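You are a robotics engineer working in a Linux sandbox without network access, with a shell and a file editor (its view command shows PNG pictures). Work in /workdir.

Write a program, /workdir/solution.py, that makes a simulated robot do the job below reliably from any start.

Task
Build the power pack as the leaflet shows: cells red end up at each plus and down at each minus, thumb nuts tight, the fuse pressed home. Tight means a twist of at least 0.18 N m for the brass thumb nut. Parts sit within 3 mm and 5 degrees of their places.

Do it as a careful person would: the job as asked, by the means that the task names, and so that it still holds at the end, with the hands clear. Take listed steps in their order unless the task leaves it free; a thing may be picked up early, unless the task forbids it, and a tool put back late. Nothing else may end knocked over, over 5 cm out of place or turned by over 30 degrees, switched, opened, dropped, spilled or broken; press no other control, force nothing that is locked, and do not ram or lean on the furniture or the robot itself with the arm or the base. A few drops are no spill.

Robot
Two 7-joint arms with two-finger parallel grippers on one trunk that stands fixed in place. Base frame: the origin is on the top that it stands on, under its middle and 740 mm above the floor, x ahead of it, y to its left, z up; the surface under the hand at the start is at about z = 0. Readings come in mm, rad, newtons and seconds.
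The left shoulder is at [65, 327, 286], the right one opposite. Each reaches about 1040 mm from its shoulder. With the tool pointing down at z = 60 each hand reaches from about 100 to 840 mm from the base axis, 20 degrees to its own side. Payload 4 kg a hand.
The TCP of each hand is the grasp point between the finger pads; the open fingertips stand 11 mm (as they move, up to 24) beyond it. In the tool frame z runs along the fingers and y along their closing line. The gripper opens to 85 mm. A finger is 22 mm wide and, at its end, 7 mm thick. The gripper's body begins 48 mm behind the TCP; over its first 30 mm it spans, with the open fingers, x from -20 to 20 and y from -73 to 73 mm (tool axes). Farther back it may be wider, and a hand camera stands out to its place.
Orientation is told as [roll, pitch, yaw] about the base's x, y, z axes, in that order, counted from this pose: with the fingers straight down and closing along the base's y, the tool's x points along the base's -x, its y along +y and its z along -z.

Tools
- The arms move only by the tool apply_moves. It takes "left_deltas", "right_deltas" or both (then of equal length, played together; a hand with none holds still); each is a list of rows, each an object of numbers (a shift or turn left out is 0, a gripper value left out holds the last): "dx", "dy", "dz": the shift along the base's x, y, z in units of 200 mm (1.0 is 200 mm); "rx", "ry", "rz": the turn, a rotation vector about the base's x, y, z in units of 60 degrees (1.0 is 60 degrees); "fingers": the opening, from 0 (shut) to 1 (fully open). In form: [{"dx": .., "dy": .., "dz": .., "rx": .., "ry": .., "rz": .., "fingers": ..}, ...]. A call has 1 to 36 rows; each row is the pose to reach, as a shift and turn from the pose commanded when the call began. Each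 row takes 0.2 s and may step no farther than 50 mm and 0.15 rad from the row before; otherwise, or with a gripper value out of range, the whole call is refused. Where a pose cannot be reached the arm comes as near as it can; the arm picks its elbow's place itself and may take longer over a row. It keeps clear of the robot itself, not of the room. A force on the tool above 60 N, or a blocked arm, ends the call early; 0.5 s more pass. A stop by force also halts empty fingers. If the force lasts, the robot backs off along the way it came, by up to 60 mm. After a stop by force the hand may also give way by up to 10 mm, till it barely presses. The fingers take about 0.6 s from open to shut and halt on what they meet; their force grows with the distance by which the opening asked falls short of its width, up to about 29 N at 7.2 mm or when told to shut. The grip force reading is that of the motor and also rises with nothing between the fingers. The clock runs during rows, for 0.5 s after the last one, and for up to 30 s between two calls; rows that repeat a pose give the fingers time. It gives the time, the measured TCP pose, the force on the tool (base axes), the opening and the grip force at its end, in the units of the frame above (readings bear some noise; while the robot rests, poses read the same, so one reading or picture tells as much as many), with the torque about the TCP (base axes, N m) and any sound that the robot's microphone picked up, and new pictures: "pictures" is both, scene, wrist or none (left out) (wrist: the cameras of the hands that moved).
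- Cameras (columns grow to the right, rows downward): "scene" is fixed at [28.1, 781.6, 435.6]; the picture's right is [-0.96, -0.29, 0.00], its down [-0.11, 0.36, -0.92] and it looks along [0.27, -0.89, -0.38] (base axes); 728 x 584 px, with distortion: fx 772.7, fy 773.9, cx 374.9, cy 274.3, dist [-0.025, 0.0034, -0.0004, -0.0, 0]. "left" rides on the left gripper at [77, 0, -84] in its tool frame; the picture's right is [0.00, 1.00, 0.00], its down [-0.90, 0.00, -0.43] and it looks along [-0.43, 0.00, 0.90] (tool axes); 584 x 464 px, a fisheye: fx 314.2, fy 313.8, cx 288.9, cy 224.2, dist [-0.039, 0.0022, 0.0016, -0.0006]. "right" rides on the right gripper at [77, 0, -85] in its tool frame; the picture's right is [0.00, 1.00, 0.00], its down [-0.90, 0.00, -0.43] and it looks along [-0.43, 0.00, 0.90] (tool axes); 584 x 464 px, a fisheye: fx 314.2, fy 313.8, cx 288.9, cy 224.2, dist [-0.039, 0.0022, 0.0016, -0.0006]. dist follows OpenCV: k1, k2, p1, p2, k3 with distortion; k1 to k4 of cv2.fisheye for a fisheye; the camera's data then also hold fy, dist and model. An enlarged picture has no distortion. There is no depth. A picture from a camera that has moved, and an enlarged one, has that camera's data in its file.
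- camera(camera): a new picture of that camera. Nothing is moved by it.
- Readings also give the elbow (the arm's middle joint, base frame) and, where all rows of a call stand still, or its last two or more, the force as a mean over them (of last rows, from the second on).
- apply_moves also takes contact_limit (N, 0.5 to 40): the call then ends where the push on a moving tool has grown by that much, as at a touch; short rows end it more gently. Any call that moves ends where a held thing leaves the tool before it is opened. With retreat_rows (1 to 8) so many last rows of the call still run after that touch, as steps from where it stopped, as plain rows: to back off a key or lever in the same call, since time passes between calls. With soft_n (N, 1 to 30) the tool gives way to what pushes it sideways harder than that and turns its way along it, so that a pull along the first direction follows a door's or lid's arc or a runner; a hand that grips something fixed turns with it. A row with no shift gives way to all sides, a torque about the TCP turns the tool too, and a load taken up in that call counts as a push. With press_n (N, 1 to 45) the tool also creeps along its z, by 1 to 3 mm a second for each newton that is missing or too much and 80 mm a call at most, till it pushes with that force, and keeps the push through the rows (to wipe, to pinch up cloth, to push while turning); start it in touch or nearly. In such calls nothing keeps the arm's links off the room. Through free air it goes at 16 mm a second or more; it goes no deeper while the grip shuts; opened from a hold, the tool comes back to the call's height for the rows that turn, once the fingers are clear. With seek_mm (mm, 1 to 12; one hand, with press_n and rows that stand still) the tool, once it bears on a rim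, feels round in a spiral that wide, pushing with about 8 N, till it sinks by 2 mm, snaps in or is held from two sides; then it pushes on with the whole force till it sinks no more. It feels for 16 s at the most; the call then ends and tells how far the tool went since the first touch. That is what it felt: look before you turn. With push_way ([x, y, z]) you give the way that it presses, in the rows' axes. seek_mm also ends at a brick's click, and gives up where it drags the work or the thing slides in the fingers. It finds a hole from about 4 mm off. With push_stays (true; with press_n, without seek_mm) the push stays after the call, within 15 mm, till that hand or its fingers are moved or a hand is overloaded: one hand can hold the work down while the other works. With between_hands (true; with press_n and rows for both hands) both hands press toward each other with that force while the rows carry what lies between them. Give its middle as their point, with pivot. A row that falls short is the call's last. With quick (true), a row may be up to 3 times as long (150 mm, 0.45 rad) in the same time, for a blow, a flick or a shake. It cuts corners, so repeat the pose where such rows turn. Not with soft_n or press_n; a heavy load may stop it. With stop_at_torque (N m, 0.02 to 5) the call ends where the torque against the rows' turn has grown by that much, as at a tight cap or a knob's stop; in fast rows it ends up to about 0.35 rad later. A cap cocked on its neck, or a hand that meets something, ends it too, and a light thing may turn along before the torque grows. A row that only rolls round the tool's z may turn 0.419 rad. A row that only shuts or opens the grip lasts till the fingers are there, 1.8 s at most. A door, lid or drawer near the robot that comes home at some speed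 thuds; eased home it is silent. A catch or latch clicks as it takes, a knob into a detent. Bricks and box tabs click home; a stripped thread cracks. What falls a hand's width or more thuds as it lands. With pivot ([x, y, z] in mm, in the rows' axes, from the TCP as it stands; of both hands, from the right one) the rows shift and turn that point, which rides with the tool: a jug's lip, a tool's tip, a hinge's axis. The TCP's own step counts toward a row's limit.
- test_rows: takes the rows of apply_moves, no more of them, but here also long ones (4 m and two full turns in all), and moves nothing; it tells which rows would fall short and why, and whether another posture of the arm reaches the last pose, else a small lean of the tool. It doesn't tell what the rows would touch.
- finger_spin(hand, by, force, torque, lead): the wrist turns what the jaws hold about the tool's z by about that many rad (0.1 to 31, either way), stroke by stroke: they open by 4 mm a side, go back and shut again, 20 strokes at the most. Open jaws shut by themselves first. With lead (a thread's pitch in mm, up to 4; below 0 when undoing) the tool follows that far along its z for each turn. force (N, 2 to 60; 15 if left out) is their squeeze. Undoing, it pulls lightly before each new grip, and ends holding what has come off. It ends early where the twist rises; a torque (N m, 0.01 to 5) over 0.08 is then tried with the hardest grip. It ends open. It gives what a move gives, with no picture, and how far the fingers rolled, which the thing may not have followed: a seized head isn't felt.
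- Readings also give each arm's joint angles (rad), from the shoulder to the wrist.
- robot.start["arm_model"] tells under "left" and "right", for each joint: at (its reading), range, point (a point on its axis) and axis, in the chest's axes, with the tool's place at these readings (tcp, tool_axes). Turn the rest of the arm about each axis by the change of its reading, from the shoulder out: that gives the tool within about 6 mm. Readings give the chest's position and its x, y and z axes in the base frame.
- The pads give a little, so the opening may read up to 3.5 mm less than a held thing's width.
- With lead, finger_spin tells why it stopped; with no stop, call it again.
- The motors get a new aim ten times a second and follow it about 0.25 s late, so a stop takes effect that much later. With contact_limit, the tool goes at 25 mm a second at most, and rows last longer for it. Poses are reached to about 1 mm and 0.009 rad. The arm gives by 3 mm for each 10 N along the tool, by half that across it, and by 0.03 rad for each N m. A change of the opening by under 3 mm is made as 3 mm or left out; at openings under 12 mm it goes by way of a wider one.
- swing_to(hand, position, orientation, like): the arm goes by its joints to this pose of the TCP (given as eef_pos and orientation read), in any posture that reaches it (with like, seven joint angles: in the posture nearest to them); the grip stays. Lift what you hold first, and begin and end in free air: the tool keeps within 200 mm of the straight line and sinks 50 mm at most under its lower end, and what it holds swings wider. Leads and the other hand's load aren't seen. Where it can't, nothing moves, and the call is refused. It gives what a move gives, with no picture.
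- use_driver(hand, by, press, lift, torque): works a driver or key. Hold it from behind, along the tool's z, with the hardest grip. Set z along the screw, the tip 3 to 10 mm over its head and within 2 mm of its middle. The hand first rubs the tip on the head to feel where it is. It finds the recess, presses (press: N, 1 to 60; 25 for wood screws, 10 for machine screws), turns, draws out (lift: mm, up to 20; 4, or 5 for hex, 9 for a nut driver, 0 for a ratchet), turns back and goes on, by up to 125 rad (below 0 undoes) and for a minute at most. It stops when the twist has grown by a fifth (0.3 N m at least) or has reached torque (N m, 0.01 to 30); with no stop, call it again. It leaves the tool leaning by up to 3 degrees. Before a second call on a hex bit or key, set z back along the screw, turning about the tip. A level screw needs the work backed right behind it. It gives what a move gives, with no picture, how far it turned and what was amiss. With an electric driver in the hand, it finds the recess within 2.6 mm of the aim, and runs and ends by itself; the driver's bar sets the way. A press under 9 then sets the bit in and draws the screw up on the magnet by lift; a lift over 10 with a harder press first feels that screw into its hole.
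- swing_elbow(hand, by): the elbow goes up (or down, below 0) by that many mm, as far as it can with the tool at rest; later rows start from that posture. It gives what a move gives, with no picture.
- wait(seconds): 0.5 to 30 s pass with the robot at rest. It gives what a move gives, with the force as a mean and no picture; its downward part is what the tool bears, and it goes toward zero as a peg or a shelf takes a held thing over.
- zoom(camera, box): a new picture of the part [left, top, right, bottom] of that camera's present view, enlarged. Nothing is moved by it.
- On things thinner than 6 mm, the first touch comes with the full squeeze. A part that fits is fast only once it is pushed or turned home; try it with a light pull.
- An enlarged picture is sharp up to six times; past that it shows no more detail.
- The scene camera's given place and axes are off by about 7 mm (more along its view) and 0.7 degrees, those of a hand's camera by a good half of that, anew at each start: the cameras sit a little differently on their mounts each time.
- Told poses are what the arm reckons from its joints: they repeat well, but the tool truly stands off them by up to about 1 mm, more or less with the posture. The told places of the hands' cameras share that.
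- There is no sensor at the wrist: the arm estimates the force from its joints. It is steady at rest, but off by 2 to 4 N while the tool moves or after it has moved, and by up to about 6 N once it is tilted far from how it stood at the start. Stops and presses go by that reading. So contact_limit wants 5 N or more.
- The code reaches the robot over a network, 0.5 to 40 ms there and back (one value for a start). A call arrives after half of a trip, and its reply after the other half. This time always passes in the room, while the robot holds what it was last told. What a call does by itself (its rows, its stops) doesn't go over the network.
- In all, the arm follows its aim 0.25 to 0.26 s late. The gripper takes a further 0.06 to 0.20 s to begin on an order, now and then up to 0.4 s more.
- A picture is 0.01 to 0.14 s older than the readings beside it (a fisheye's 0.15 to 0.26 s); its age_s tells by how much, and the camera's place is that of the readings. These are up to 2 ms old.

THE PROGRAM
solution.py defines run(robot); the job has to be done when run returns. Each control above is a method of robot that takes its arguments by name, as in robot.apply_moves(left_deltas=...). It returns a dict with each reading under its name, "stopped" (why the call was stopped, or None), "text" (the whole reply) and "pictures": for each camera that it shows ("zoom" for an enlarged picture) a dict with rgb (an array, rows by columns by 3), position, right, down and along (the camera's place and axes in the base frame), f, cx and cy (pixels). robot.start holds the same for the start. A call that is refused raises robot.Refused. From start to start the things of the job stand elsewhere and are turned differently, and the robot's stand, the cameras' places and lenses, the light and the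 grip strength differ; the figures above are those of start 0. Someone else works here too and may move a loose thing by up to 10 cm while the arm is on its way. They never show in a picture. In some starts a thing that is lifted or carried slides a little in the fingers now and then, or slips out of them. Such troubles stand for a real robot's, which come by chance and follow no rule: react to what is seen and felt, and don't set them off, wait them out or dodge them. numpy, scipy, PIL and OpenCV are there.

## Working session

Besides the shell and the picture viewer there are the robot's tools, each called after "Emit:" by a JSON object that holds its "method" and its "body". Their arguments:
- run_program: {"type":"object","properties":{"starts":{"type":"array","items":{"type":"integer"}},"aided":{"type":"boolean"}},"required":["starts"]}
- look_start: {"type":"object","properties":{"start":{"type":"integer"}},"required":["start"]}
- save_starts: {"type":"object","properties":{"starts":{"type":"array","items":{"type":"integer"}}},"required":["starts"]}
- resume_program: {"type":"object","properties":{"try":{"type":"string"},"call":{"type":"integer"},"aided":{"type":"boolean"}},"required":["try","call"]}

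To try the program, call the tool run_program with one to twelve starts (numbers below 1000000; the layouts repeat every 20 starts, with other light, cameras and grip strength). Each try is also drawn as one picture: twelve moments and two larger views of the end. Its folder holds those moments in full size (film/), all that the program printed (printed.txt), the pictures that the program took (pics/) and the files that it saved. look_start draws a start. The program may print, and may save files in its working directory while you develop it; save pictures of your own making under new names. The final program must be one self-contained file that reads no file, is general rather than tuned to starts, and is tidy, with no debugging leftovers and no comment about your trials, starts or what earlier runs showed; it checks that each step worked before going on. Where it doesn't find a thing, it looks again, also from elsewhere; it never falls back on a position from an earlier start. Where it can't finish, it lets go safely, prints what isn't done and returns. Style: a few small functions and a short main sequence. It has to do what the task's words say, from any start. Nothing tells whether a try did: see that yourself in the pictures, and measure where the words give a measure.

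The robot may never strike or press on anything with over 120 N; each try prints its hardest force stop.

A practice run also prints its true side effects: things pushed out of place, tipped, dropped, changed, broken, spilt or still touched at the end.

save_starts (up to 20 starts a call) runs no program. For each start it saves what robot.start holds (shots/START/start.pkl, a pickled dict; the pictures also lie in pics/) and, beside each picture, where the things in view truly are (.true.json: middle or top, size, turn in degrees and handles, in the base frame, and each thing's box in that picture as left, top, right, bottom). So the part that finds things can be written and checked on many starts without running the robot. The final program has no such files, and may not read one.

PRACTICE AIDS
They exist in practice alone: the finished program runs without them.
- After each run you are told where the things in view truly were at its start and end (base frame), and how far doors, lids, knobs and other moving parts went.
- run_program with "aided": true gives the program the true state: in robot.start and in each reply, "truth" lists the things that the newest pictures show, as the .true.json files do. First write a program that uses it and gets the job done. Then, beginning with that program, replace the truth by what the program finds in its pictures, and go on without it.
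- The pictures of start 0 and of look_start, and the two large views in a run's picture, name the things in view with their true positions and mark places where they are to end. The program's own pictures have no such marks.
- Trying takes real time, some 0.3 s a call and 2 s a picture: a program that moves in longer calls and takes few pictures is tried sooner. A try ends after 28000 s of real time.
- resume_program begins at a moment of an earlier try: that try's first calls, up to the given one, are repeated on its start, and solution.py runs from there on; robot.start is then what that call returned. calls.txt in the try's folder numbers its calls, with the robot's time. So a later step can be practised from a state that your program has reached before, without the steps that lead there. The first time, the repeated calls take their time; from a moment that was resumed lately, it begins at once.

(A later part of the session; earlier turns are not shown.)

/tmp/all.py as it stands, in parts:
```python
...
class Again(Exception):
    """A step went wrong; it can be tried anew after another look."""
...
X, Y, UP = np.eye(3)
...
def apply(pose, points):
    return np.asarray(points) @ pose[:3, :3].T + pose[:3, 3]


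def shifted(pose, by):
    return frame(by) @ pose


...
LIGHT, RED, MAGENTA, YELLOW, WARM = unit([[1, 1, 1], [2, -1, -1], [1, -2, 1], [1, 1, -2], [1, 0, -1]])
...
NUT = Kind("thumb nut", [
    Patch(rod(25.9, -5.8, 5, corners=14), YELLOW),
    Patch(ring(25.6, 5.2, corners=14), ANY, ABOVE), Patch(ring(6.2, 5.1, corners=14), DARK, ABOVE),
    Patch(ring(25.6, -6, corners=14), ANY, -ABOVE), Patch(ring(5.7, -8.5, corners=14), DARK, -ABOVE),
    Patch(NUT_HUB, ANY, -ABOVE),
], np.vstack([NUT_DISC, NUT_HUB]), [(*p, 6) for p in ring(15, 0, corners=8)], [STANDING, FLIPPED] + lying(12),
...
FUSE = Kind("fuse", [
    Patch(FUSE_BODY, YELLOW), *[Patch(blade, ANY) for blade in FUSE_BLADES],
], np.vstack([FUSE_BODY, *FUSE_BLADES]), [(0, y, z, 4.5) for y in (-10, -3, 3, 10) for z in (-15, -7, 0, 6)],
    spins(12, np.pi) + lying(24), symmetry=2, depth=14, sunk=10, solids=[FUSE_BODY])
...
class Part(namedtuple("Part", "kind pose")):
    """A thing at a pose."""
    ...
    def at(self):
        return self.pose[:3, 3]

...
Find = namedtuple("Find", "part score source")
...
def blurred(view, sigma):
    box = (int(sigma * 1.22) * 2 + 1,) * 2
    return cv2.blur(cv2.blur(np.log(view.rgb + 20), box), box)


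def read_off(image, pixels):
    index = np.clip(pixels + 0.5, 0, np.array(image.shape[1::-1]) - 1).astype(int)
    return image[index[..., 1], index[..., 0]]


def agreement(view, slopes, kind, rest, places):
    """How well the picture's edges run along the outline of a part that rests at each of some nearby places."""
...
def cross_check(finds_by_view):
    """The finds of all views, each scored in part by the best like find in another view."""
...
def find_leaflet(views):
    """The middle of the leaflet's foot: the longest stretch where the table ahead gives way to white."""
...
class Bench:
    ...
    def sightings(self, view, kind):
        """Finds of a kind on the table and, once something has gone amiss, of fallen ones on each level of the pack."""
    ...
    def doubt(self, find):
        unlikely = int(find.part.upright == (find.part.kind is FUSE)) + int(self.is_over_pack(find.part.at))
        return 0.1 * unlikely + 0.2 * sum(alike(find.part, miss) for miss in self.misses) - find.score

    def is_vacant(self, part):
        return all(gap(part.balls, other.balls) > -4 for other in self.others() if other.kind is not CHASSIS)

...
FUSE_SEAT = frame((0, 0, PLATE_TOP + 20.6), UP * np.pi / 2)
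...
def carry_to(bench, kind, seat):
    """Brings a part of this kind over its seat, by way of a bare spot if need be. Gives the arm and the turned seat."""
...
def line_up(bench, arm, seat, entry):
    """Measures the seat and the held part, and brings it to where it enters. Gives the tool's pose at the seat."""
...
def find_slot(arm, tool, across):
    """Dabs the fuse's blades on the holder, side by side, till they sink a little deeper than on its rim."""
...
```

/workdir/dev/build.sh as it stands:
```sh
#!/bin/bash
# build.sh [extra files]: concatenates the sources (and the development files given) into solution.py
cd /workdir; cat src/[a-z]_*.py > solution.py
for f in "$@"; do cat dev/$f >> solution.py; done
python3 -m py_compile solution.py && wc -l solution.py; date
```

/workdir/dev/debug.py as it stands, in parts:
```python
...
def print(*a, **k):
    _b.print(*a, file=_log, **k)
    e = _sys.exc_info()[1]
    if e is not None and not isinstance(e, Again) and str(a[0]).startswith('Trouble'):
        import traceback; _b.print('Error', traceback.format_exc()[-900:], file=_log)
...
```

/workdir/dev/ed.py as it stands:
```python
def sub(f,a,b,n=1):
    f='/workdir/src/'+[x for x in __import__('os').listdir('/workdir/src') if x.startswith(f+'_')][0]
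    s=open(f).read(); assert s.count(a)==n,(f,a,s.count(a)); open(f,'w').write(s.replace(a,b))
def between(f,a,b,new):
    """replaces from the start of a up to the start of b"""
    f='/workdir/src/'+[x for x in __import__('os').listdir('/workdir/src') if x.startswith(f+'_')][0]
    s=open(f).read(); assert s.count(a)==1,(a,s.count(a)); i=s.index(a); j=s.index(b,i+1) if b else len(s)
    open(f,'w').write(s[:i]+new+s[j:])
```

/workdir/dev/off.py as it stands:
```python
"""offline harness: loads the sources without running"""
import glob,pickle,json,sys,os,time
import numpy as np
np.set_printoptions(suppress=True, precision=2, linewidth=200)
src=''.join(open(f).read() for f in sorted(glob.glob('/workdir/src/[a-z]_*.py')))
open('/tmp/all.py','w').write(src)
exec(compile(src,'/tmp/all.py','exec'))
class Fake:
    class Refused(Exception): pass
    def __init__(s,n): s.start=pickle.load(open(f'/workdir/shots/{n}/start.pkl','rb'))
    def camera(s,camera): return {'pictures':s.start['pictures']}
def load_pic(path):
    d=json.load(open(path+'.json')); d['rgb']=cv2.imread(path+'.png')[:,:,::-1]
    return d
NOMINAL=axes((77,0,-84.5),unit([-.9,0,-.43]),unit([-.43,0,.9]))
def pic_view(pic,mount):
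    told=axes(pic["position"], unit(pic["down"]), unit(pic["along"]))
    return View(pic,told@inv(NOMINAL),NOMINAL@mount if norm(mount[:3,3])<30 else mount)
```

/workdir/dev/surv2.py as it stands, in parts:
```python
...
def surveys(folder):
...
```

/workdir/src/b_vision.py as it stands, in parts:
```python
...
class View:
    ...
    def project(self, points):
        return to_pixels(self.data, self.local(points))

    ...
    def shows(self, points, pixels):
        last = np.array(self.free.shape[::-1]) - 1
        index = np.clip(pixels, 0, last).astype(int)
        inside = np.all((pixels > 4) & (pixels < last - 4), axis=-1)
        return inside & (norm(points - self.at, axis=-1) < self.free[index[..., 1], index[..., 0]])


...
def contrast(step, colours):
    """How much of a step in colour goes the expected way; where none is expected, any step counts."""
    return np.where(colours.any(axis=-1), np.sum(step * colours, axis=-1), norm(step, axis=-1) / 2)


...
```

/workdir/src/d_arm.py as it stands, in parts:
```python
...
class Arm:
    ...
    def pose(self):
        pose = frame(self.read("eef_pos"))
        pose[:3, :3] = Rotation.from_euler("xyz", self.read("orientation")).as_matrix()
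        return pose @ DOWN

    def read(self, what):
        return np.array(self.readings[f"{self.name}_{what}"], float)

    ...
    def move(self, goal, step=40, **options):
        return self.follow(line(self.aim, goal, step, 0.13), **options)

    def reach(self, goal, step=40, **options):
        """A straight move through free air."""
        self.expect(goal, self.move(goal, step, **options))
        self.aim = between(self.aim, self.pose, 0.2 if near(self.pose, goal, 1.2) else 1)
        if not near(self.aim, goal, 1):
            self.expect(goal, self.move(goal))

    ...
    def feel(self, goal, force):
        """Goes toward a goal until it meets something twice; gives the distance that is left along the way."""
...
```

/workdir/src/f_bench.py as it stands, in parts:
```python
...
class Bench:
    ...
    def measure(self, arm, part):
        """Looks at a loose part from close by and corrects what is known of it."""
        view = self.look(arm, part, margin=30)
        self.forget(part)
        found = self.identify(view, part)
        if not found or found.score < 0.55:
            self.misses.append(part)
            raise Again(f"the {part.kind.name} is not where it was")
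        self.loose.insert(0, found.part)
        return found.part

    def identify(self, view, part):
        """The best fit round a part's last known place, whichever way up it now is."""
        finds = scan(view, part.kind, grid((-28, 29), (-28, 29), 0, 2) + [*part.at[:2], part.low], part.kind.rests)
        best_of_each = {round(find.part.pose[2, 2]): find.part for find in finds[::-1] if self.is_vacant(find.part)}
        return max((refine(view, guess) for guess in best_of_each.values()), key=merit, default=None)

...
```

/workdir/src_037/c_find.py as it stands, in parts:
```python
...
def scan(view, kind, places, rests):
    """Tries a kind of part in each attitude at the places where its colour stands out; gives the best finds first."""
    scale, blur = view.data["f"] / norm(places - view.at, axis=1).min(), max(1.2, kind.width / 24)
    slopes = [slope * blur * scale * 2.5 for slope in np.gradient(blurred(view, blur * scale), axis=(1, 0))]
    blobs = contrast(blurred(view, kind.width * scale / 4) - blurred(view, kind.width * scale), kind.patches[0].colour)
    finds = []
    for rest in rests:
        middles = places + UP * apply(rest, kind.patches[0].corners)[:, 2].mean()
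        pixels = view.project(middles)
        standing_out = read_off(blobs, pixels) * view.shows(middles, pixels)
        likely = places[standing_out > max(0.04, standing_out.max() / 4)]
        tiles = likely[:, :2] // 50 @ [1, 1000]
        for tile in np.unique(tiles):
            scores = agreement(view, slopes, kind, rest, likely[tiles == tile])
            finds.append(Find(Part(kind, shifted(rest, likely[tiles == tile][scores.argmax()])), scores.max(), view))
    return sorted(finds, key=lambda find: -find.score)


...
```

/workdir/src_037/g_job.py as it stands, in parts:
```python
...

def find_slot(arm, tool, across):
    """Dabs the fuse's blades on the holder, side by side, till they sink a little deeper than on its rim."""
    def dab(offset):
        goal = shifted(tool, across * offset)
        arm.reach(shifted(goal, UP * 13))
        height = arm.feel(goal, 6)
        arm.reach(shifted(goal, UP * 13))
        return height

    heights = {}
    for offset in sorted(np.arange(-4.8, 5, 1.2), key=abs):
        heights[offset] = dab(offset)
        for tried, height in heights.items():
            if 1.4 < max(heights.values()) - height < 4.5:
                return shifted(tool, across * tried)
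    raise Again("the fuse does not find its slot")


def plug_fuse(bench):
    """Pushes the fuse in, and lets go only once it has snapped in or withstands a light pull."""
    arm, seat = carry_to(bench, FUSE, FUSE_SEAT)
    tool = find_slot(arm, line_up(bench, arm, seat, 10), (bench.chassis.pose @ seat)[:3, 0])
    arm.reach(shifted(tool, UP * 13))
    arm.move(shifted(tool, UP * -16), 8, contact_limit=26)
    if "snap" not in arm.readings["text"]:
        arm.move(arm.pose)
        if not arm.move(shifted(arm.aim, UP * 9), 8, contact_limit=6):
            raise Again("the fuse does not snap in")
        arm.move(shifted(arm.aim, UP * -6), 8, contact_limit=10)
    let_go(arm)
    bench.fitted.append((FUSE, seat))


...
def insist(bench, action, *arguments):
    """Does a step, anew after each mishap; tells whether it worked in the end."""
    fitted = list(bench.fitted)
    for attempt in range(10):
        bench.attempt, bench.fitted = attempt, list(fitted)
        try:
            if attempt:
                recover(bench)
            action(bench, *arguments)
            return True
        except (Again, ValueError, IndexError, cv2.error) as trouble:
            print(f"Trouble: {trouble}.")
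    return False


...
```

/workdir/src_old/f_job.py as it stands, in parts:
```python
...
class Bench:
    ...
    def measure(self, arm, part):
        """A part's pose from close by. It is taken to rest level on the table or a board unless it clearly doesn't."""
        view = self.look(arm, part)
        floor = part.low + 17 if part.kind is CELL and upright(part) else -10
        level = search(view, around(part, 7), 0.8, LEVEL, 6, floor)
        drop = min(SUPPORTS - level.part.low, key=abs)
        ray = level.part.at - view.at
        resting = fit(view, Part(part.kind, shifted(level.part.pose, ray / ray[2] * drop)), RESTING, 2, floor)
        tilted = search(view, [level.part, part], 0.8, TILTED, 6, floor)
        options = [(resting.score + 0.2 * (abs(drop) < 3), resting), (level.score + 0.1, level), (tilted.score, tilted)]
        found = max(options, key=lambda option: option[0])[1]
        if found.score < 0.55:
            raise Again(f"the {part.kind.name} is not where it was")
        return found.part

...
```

```bash
cd /workdir && cat > /tmp/blob.py <<'EOF'
exec(open('/workdir/dev/surv2.py').read().split("if __name__")[0])
def blob(f):
    view,part=f.source,f.part; kind=part.kind
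    key=(id(view),kind.name)
    if key not in C:
        scale=view.data['f']/(view.at[2]-8)
        C[key]=contrast(blurred(view, kind.width * scale / 4) - blurred(view, kind.width * scale), kind.patches[0].colour)
    m=apply(part.pose,kind.patches[0].corners).mean(0)
    return read_off(C[key],view.project(m))
for f in sys.argv[1:]:
    for i,(b,views,s,l) in enumerate(surveys(f)):
        if i not in (0,2): continue
        C={}; b.leaflet=find_leaflet(views)
        for kind in (NUT,FUSE):
            b.loose=[]; row=[]
            for g in sorted(cross_check([b.sightings(v,kind) for v in views]),key=b.doubt):
                if len(row)<6 and b.is_vacant(g.part):
                    b.loose.append(g.part); row.append('%d,%d%s %.2f b%.2f'%(*g.part.at[:2],'-ud'[round(g.part.pose[2,2])],-b.doubt(g),blob(g)))
            print(f[-2:],s,kind.name[:4],'; '.join(row),flush=True)
EOF
(python3 /tmp/blob.py runs/037_start59 runs/037_start48 runs/037_start51 > /tmp/o1 &  python3 /tmp/blob.py runs/037_start42 runs/037_start57 runs/037_start64 runs/037_start75 > /tmp/o2; wait); cat /tmp/o1 /tmp/o2
```

```text
59 1 thum 217,-210u 0.88 b0.63; 205,-380u 0.86 b0.59; 430,-237d 0.48 b0.30; 185,-297u 0.43 b0.95; 357,277d 0.37 b0.22; 192,-310- 0.33 b0.66
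59 1 fuse 187,-302- 0.73 b0.69; 197,-280u 0.49 b0.42; 205,-375u 0.46 b0.48; 215,-210u 0.44 b0.54; 225,-200u 0.43 b0.41; 440,-240- 0.39 b0.23
59 13 thum 407,232d 0.54 b0.07; 187,-302- 0.53 b0.59; 207,-170- 0.50 b0.45; 410,300d 0.50 b0.07; 357,232d 0.50 b0.06; 260,300d 0.49 b0.06
59 13 fuse 187,-302- 0.71 b0.55; 210,-177u 0.41 b0.36; 215,-165u 0.41 b0.29; 255,-80- 0.30 b0.22; 350,-87u 0.29 b0.14; 265,-72u 0.21 b0.19
48 1 thum 235,-315u 0.88 b0.62; 227,-155u 0.88 b0.48; 210,-255u 0.49 b0.53; 432,-237d 0.48 b0.28; 412,267- 0.40 b0.17; 355,270d 0.37 b0.20
48 1 fuse 205,-260- 0.69 b0.67; 242,-305u 0.48 b0.34; 235,-312u 0.48 b0.47; 232,-152u 0.44 b0.48; 440,-240- 0.41 b0.22; 410,282- 0.41 b0.16
48 4 thum 227,-155u 0.88 b0.51; 235,-315u 0.87 b0.62; 405,230d 0.53 b0.07; 432,-235d 0.52 b0.26; 210,-255u 0.50 b0.50; 355,227d 0.49 b0.06
48 4 fuse 207,-260- 0.74 b0.44; 235,-312u 0.50 b0.46; 240,-305u 0.49 b0.32; 230,-152u 0.45 b0.44; 440,-237- 0.41 b0.21; 342,-55u 0.38 b0.21
51 1 thum 197,-315u 0.88 b0.51; 205,-162u 0.88 b0.34; 430,-265d 0.48 b0.26; 210,-257u 0.45 b0.50; 360,285d 0.40 b0.21; 417,280- 0.39 b0.20
51 1 fuse 207,-265- 0.76 b0.66; 247,-57u 0.48 b0.13; 197,-315u 0.44 b0.44; 415,292- 0.43 b0.17; 210,-160u 0.42 b0.38; 357,290- 0.41 b0.17
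42 1 thum 250,-215u 0.92 b0.58; 190,-427u 0.85 b0.56; 435,-305d 0.50 b0.30; 202,-275u 0.48 b1.03; 362,200- 0.41 b0.20; 422,200d 0.39 b0.21
42 1 fuse 202,-272u 0.75 b0.93; 210,-265u 0.74 b0.52; 225,-262u 0.45 b0.24; 255,-210u 0.45 b0.44; 247,-217u 0.43 b0.48; 192,-425u 0.40 b0.49
42 14 thum 202,-275u 0.49 b1.02; 412,240d 0.47 b0.06; 360,170d 0.47 b0.06; 262,175d 0.47 b0.06; 410,170d 0.46 b0.07; 365,240d 0.46 b0.05
42 14 fuse 205,-272u 0.79 b0.93; 210,-267u 0.77 b0.58; 212,-260u 0.73 b0.39; 205,-285u 0.52 b0.28; 245,-50u 0.47 b0.18; 230,-50u 0.40 b0.17
57 1 thum 247,-325u 0.90 b0.63; 230,-145u 0.85 b0.57; 220,-250- 0.59 b0.96; 422,-185d 0.50 b0.32; 415,307- 0.44 b0.24; 357,305- 0.37 b0.23
57 1 fuse 217,-250- 0.75 b0.77; 247,-325u 0.46 b0.45; 235,-142u 0.44 b0.49; 415,317- 0.41 b0.15; 232,-232u 0.40 b0.43; 430,-180u 0.40 b0.22
64 1 thum 202,-372u 0.89 b0.51; 202,-135u 0.89 b0.40; 195,-212u 0.51 b0.74; 412,-242d 0.51 b0.25; 257,265d 0.46 b0.06; 420,-227- 0.41 b0.23
64 1 fuse 192,-212- 0.74 b0.34; 200,-200u 0.61 b0.63; 202,-367u 0.45 b0.43; 422,-245- 0.44 b0.19; 207,-132u 0.42 b0.30; 407,-232u 0.40 b0.19
75 1 thum 205,-315u 0.89 b0.59; 247,-145u 0.88 b0.57; 240,-217- 0.53 b0.53; 432,-197d 0.48 b0.33; 355,325d 0.34 b0.22; 405,270d 0.29 b0.06
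75 1 fuse 242,-215u 0.81 b0.38; 250,-217u 0.59 b0.23; 247,-145u 0.46 b0.50; 205,-315u 0.45 b0.45; 440,-200- 0.35 b0.21; 355,330- 0.33 b0.14
75 13 thum 275,-295u 0.92 b0.64; 240,-217- 0.54 b0.57; 405,345d 0.48 b0.07; 405,272d 0.45 b0.06; 255,272d 0.44 b0.05; 350,92- 0.37 b0.19
75 13 fuse 242,-215u 0.81 b0.45; 357,70u 0.59 b0.14; 350,60u 0.59 b0.14; 277,-287u 0.49 b0.35; 275,-292u 0.48 b0.49; 360,30u 0.46 b0.12
```

```bash
cd /workdir && for s in 53 59; do echo == $s; python3 dev/log.py 037_start$s 'STEP 14' 'STEP 15' 150 2>/dev/null | grep -v CAMERA | grep -B19 "does not snap" | grep -v "^ *fit"; done; for s in 51 52 54 64 66 75 78 42 57; do echo $s $(python3 dev/log.py 037_start$s 'STEP 14' 'STEP 15' 150 | grep "FEEL" | awk '{print $3}') ; done
```

```text
== 53
#591 1235.9 l n2 {c: 6} p[233.2 -20.4 120.2] o[-0.2 -40.1 142.7] F[-0.3 3.5 -1.5] w29.2/31.3 STOP2 touch askedtouch
#592 1236.9 l n2 {c: 6} p[233.3 -20.4 120.2] o[-0.2 -40.1 142.7] F[-0.8 3.5 -2.1] w29.2/31.4 STOP2 touch askedtouch
FEEL left 8.8
#593 1237.6 l n1 p[232.9 -19.3 124.3] o[-0.5 -39.3 142.4] F[-0.9 4.5 -4.1] w29.2/31.6
#594 1238.3 l n1 p[233.2 -19.3 123.9] o[-0.2 -40.1 142.7] F[-1.4 3.2 -3.6] w29.2/31.6
#595 1239.0 l n1 p[235.2 -20.3 124.2] o[-0.3 -40.1 142.7] F[-1.4 4.1 -3.2] w29.2/31.7
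#596 1240.1 l n2 {c: 6} p[235.2 -20.7 119.9] o[-0.3 -40.1 142.7] F[-0.6 2.7 -1.9] w29.2/31.5 STOP2 touch askedtouch
#597 1241.1 l n2 {c: 6} p[235.1 -20.8 119.9] o[-0.3 -40.1 142.7] F[-0.9 2.2 -2.3] w29.2/31.5 STOP2 touch askedtouch
FEEL left 8.5
#598 1241.8 l n1 p[233.3 -19.8 124.4] o[-0.3 -40 142.7] F[-0.4 1.8 -3.1] w29.2/31.8
#599 1242.5 l n1 p[232.6 -18.3 124.9] o[-0.2 -40 142.7] F[-0.7 1.5 -3] w29.2/31.7
#600 1243.7 l n2 {c: 6} p[232.6 -17.7 118.5] o[-0.3 -40.1 142.7] F[1.5 3.5 -2] w29.2/31.7 STOP2 touch askedtouch
#601 1244.7 l n1 {c: 6} p[232.3 -18.1 118.5] o[-0.4 -40 142.6] F[2.8 4 -1] w29.2/31.4 STOP1 touch askedtouch
FEEL left 7.1
#602 1245.4 l n1 p[232.1 -19.8 123.8] o[-0.2 -40 142.5] F[-0.4 2.8 -3] w29.2/31.7
#603 1246.1 l n1 p[232.2 -19.5 123.6] o[-0.3 -40.1 142.5] F[-0.2 3 -2.9] w29.2/31.2
#604 1247.7 l n4 {c: 26} p[233.4 -19.5 118] o[0.3 -40.5 142.1] F[0.1 2.5 -2.5] w29.6/31.8 STOP4 touch askedtouch
#605 1248.4 l n1 p[231.8 -18.9 118] o[0 -39.9 142.3] F[0.3 2.2 -2.4] w29.6/31.7
#606 1249.3 l n2 {c: 6} p[232.3 -19.6 127.8] o[0 -39.8 142.3] F[-0.1 3 -2.3] w29.6/31.9
Trouble: the fuse does not snap in.
== 59
#815 1720.8 r n1 p[314.9 -16 116.2] o[-1.4 -65 -76.1] F[-3 2.1 1.9] w29.3/25.0
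#816 1721.5 r n1 p[314.2 -15 116.2] o[-1.4 -65.1 -76.1] F[-2.8 2.1 1.8] w29.3/25.1
#817 1722.6 r n2 {c: 6} p[314.9 -14.8 110.4] o[-1.4 -65.1 -76.1] F[-2.8 1.1 3.4] w29.3/24.8 STOP2 touch askedtouch
#818 1723.6 r n1 {c: 6} p[314.8 -14.7 110.3] o[-0.4 -65.1 -77.4] F[-3.2 0.6 4.1] w29.3/25.0 STOP1 touch askedtouch
FEEL left 6.9
#819 1724.3 r n1 p[314.8 -15 116.2] o[-0.9 -64.6 -76.4] F[-3.7 1.6 2.8] w29.3/24.9
#820 1725.0 r n1 p[315.1 -17.2 116.5] o[-1 -64.7 -76.4] F[-4 1.3 2.5] w29.3/24.6
#821 1726.0 r n2 {c: 6} p[315.3 -18.7 103.9] o[-0.9 -64.8 -76.6] F[-1.7 -0.3 4.3] w29.3/24.6
FEEL left 0.5
#822 1726.7 r n1 p[315 -17.2 116.2] o[-0.9 -64.8 -76.5] F[-3.1 2 2.3] w29.3/25.0
#823 1727.4 r n1 p[314 -13.8 116] o[-0.9 -64.8 -76.5] F[-2.7 1.5 2.4] w29.3/25.0
#824 1728.7 r n2 {c: 6} p[314.3 -13.3 109.4] o[-1.1 -65 -76.5] F[-3 -0.1 2.7] w29.3/24.5 STOP2 touch askedtouch
#825 1729.7 r n1 {c: 6} p[314.3 -13.2 109.1] o[-1.1 -65 -76.4] F[-3.2 0.2 2.5] w29.3/24.7 STOP1 touch askedtouch
FEEL left 5.7
#826 1730.4 r n1 p[314.2 -13.5 116.8] o[-1.1 -65 -76.5] F[-2.2 -0.3 2] w29.3/24.9
#827 1731.1 r n1 p[314.1 -13.5 116.4] o[-1.1 -65 -76.4] F[-2.2 -0.3 1.9] w29.3/24.7
#828 1732.7 r n4 {c: 26} p[313.9 -10.9 96] o[-0.1 -65.6 -77.5] F[-4 7.2 20.8] w29.3/24.9
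#829 1733.4 r n1 p[313.4 -11.3 96.1] o[0 -65.7 -77.7] F[-1.7 2.5 2.7] w29.3/25.1
#830 1734.3 r n2 {c: 6} p[314.1 -11.2 104.8] o[-0.1 -65.6 -77.6] F[-2.5 2 3.1] w29.3/25.5
Trouble: the fuse does not snap in.
51 -0.4 3.0 -0.3 8.9 8.7 4.9
52 -0.5 8.5 8.6 8.8 8.6 5.1
54 0.1 8.1 8.0 4.3
64 -0.9 3.8 -0.1 5.7 5.6 6.8 5.2
66 0.0 4.2 4.1 7.6
75 -0.8 5.5 5.5 3.2
78 -0.1 4.9 -0.1 8.9 8.9 8.6 0.2 5.5
42 -0.3 1.9 0.9 -0.3 4.8 2.2 8.5 0.7 8.5 -0.3 8.4 0.2 4.7
57 8.1 -0.2 4.2 0.3 4.4 -0.8 8.8 8.9 5.4
```

```bash
cd /workdir && python3 dev/log.py 037_start64 'STEP 13' 'STEP 14' 150 2>/dev/null | grep -v CAMERA | grep -B16 -A16 "does not go in"
```

```text
#467 851.4 l n1 p[202.9 -134.7 133.9] o[0.2 -0.1 51.7] F[-0.5 1.6 -0.4] w37.6/0.1
#468 853.3 l n7 p[198.5 -128.4 133.1] o[-0.8 3.4 89.2] F[0 2.8 1.8] w37.6/0.1
#469 854.4 l n3 p[199.8 -133.9 52.5] o[-0.8 3.3 89.2] F[-1.2 2.1 0.3] w37.6/0.1
#470 855.7 l n3 {c: 7} p[200.5 -134.6 34.7] o[-0.8 3.4 89.2] F[-1 1.2 1.5] w37.6/0.1
FEEL left 0.1
#471 856.6 l n1 p[200.7 -134.6 34.9] o[-0.8 3.4 89.2] F[-1.3 1.3 1.7] w24.8/44.3
#472 858.9 l n9 p[200 -134.2 155.1] o[-0.8 3.4 89.2] F[-1.4 2 -1.2] w24.8/44.7
   fit481 thumb nut s=0.76 at[199.18 -135.14 129.97] d[0.44 1.25 -2.03] turn[-0.1 -0 0.1] z[-0.01 0.23 0.97] (of 8)
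#475 862.4 l n9 p[157.8 -23.7 150.5] o[-0.1 -10.2 140.9] F[1 0.6 0.7] w24.8/44.7
   fit485 contact plate s=0.85 at[221.43 -37.51 77.46] d[0.54 0.66 0.16] turn[-0.1 -0.1 -0.1] z[0 -0 1] 
   fit486 studs s=0.47 at[222.21 -38.54 0.66] d[0.84 -1.06 -0] turn[0 0 0] z[0 -0 1] 
   fit491 thumb nut s=0.72 at[152.38 -20.81 126.81] d[-0.79 0.11 -1.79] turn[-0.1 0.1 0.1] z[0 0 1] (of 8)
#482 867.1 l n1 {c: 14} p[161.6 -25.3 126.1] o[0 -10.2 140.9] F[-1.9 0.7 3.7] w24.8/44.5
#483 868.3 l n2 {c: 7} p[160.8 -25.6 121.9] o[0 -10.2 140.9] F[-1.1 2.3 -1.1] w24.8/44.8 STOP2 touch askedtouch
#484 869.2 l n2 {c: 7} p[161 -25.3 121.6] o[0 -10.2 141.4] F[-0.9 2.4 0.4] w24.8/44.7 STOP2 touch askedtouch
FEEL left 7.9
Trouble: the thumb nut does not go in.
#485 870.3 l n3 p[162.3 -25.6 151.8] o[0 -10.2 141.4] F[-0.1 1.4 -1.6] w24.8/44.5
#486 872.7 l n9 p[291.1 -0.1 269.7] o[-0.1 0.3 90.4] F[-0.4 1.5 -0.5] w24.8/45.0
   fit495 contact plate s=0.80 at[221.36 -38.35 77.28] d[-0.91 0.21 -0.18] turn[0.1 -0.2 0.1] z[-0 -0 1] 
#491 877.1 l n9 p[161.8 -25.6 151.7] o[-0.3 -9.9 141.1] F[0.2 0.6 1.4] w24.8/45.1
   fit496 contact plate s=0.86 at[221.88 -37.66 77.12] d[0.52 0.7 -0.16] turn[-0.1 0.2 0] z[-0 -0 1] 
   fit497 studs s=0.50 at[222.65 -38.67 0.32] d[0.74 -1.06 -0] turn[0 0 0] z[-0 -0 1] 
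   fit502 thumb nut s=0.72 at[156.18 -22.28 126.14] d[1.99 -0.28 -1.71] turn[-0 0.1 0.1] z[-0 0 1] (of 8)
#498 881.9 l n1 {c: 14} p[161.7 -25.4 126.5] o[-0.3 -10 141] F[-0.6 2.7 1.8] w24.8/45.0
#499 883.0 l n2 {c: 7} p[162.4 -26.6 122.8] o[-0.3 -9.9 141] F[-0.1 0.8 1.6] w24.8/44.5 STOP2 touch askedtouch
#500 883.9 l n2 {c: 7} p[160.7 -25 115.2] o[-0.5 -10.5 141.6] F[-1 0.5 3.8] w24.8/44.9
FEEL left 1.0
#501 884.8 l n1 p[160.7 -24.8 114.1] o[0 -10.8 141.5] F[0.7 1.6 2.3] w33.5/0.0
#502 885.9 l n3 p[161.4 -24.7 144.7] o[0 -10.7 141.5] F[-0.6 2.9 1.3] w33.5/0.1
   fit506 contact plate s=0.84 at[221.67 -37.73 77.07] d[-0.95 0.98 -0.05] turn[-0 0.1 -0.1] z[0 -0 1] 
   fit507 thumb nut s=0.83 at[156.11 -22.94 91.68] d[0.58 -0.92 -0] turn[-0.6 -0.9 -1.3] z[-0.01 0.01 1] 
SEATED thumb nut True at [155.53 -22.02 91.68] up truth brass thumb nut [158.0, -23.0, 89.0] 0
```

```bash
cd /workdir && cat > /tmp/e2.py <<'EOF'
exec(open('/workdir/dev/ed.py').read())
between('c','    blobs = contrast(','    return sorted(finds, key=lambda find: -find.score)','''    corners, colour, _ = kind.patches[0]
    blobs, finds = contrast(blurred(view, kind.width * scale / 4) - blurred(view, kind.width * scale), colour), []
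    for rest in rests:
        heights = apply(rest, corners)[:, 2]
        middles, tops = places + UP * heights.mean(), places + UP * heights.max()
        pixels = view.project(middles)
        vivid = np.maximum(read_off(blobs, pixels), read_off(blobs, view.project(tops))) * view.shows(middles, pixels)
        tiles = np.where(vivid > max(0.04, vivid.max() / 4), places[:, :2] // 50 @ [1, 1000], np.inf)
        for tile in np.unique(tiles[tiles < np.inf]):
            paleness = np.maximum(0, 0.3 - vivid[tiles == tile]) * colour.any()
            scores = agreement(view, slopes, kind, rest, places[tiles == tile]) - 0.6 * paleness
            finds.append(Find(Part(kind, shifted(rest, places[tiles == tile][scores.argmax()])), scores.max(), view))
''')
sub('f','for guess in best_of_each.values()), key=merit, default=None)','for guess in [part, *best_of_each.values()]), key=merit)')
sub('f','if not found or found.score < 0.55:','if found.score < 0.55:')
between('g','def find_slot(','    if "snap" not in','''def find_slot(arm, tool, across):
    """Dabs the fuse's blades on the holder, side by side, till they sink a little deeper than on its rim."""
    rim = 0
    for offset in (2.4, 0, -1.2, 1.2, -0.6, 0.6, -2.4, 2.4, -1.8, 1.8, -3.6, 3.6, -4.8, 4.8):
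        goal = shifted(tool, across * offset)
        arm.reach(shifted(goal, UP * 13))
        height = arm.feel(goal, 6)
        rim = max(rim, height)
        if 2.2 < rim - height < 5 and height > 1.5:
            return goal
        arm.reach(shifted(goal, UP * 13))
    raise Again("the fuse does not find its slot")


def plug_fuse(bench):
    """Pushes the fuse in, and lets go only once it has snapped in or withstands a light pull."""
    arm, seat = carry_to(bench, FUSE, FUSE_SEAT)
    tool = find_slot(arm, line_up(bench, arm, seat, 10), (bench.chassis.pose @ seat)[:3, 0])
    arm.move(shifted(tool, UP * -16), 8, contact_limit=24)
''')
sub('g','for attempt in range(10):','for attempt in range(14):')
EOF
python3 /tmp/e2.py; (python3 dev/surv2.py runs/037_start66 runs/037_start42 > /tmp/o1 & python3 dev/surv2.py runs/037_start59 runs/037_start57 >/tmp/o2; wait); cut -c1-330 /tmp/o1 /tmp/o2
```

```text
tart66 1 cont: 382,-264,24u 0.44  cell: 262,295,40d 0.58; || 197,292,40d 0.38  fuse: 195,-265,27u 0.80; || 200,-267,27u 0.70  thum: 197,-337,17u 0.88; || 382,-235,13d 0.48  spac: 287,-317,42u 0.82; || 402,-262,15- 0.69 43s
tart66 10 cont: 382,-268,12u 0.31  fuse: 197,-267,27u 0.80; || 142,-167,12- 0.49  thum: 145,-167,17u 0.87; || 190,-265,21- 0.45  spac: 285,-317,42u 0.76; || 402,-265,15- 0.69 42s
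tart66 10 cont: 386,-268,12u 0.40  fuse: 197,-265,27u 0.80; || 197,-337,27u 0.47  thum: 145,-167,17u 0.86; || 312,295,13d 0.45  spac: 287,-315,42u 0.80; || 365,-255,15- 0.64 45s
tart66 10 cont: 386,-268,12u 0.26  fuse: 195,-265,27u 0.81; || 200,-260,27u 0.72  thum: 197,-337,17u 0.88; || 362,225,13d 0.38  spac: 287,-317,42u 0.84; || 365,-262,15- 0.65 39s
tart42 1 cont: 430,-332,24u 0.44  cell: 262,175,40d 0.62; || 355,255,17- 0.16  fuse: 202,-272,27u 0.75; || 210,-265,27u 0.74  thum: 190,-427,17u 0.85; || 435,-305,13d 0.50  spac: 337,-275,42u 0.90; || 415,-327,15- 0.60 42s
tart42 12 fuse: 205,-275,27u 0.77; || 215,-265,27u 0.76  thum: 190,-425,17u 0.85; || 197,-130,13d 0.53 11s
tart42 14 fuse: 205,-272,27u 0.79; || 210,-267,27u 0.77 9s
tart42 14 fuse: 417,-40,12- 0.71; || 415,-12,27u 0.68 9s
tart59 1 cont: 430,-268,24u 0.48  cell: 307,297,40d 0.57; || 447,227,40d 0.43  fuse: 187,-302,12- 0.73; || 200,-282,27u 0.50  thum: 205,-380,17u 0.86; || 430,-237,13d 0.48  spac: 335,-317,42u 0.83; || 452,-265,15- 0.65 43s
tart59 12 fuse: 195,-302,27u 0.72; || 200,-300,27u 0.55  thum: 205,-175,21- 0.44; || 257,227,13d 0.41 12s
tart59 13 fuse: 187,-302,12- 0.71; || 225,-87,27u 0.60  thum: 207,-170,21- 0.50; || 407,232,13d 0.40 11s
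tart59 13 fuse: 187,-302,12- 0.76; || 235,-90,27u 0.49  thum: 202,-175,21- 0.48; || 410,230,13d 0.40 14s
tart59 13 fuse: 187,-302,12- 0.73; || 215,-80,27u 0.60  thum: 210,-170,21- 0.51; || 407,232,13d 0.36 11s
tart57 1 cont: 422,-216,24u 0.37  cell: 140,317,17- 0.27; || 352,280,17- 0.17  fuse: 217,-250,12- 0.75; || 247,-325,27u 0.46  thum: 230,-145,17u 0.85; || 422,-185,13d 0.50  spac: 332,-272,42u 0.83; || 427,-197,15- 0.60 44s
tart57 14 fuse: 217,-250,12- 0.77; || 125,127,27u 0.62 7s
```

```bash
cd /workdir && cat > /tmp/e3.py <<'EOF'
exec(open('/workdir/dev/ed.py').read())
sub('c','np.maximum(0, 0.3 - vivid[tiles == tile]) * colour.any()','np.maximum(0, 0.3 - vivid[tiles == tile]) * (colour is YELLOW)')
EOF
python3 /tmp/e3.py; python3 dev/surv2.py runs/037_start57 | cut -c1-330; dev/build.sh debug.py
```

```text
tart57 1 cont: 422,-216,24u 0.50; || 450,-292,24u 0.07  cell: 410,245,40d 0.40; || 362,247,40u 0.39  fuse: 217,-250,12- 0.75; || 247,-325,27u 0.46  thum: 230,-145,17u 0.85; || 422,-185,13d 0.50  spac: 332,-272,42u 0.83; || 427,-197,15- 0.60 42s
tart57 14 fuse: 217,-250,12- 0.77; || 125,127,27u 0.62 7s
1467 solution.py
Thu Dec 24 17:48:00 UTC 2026
```

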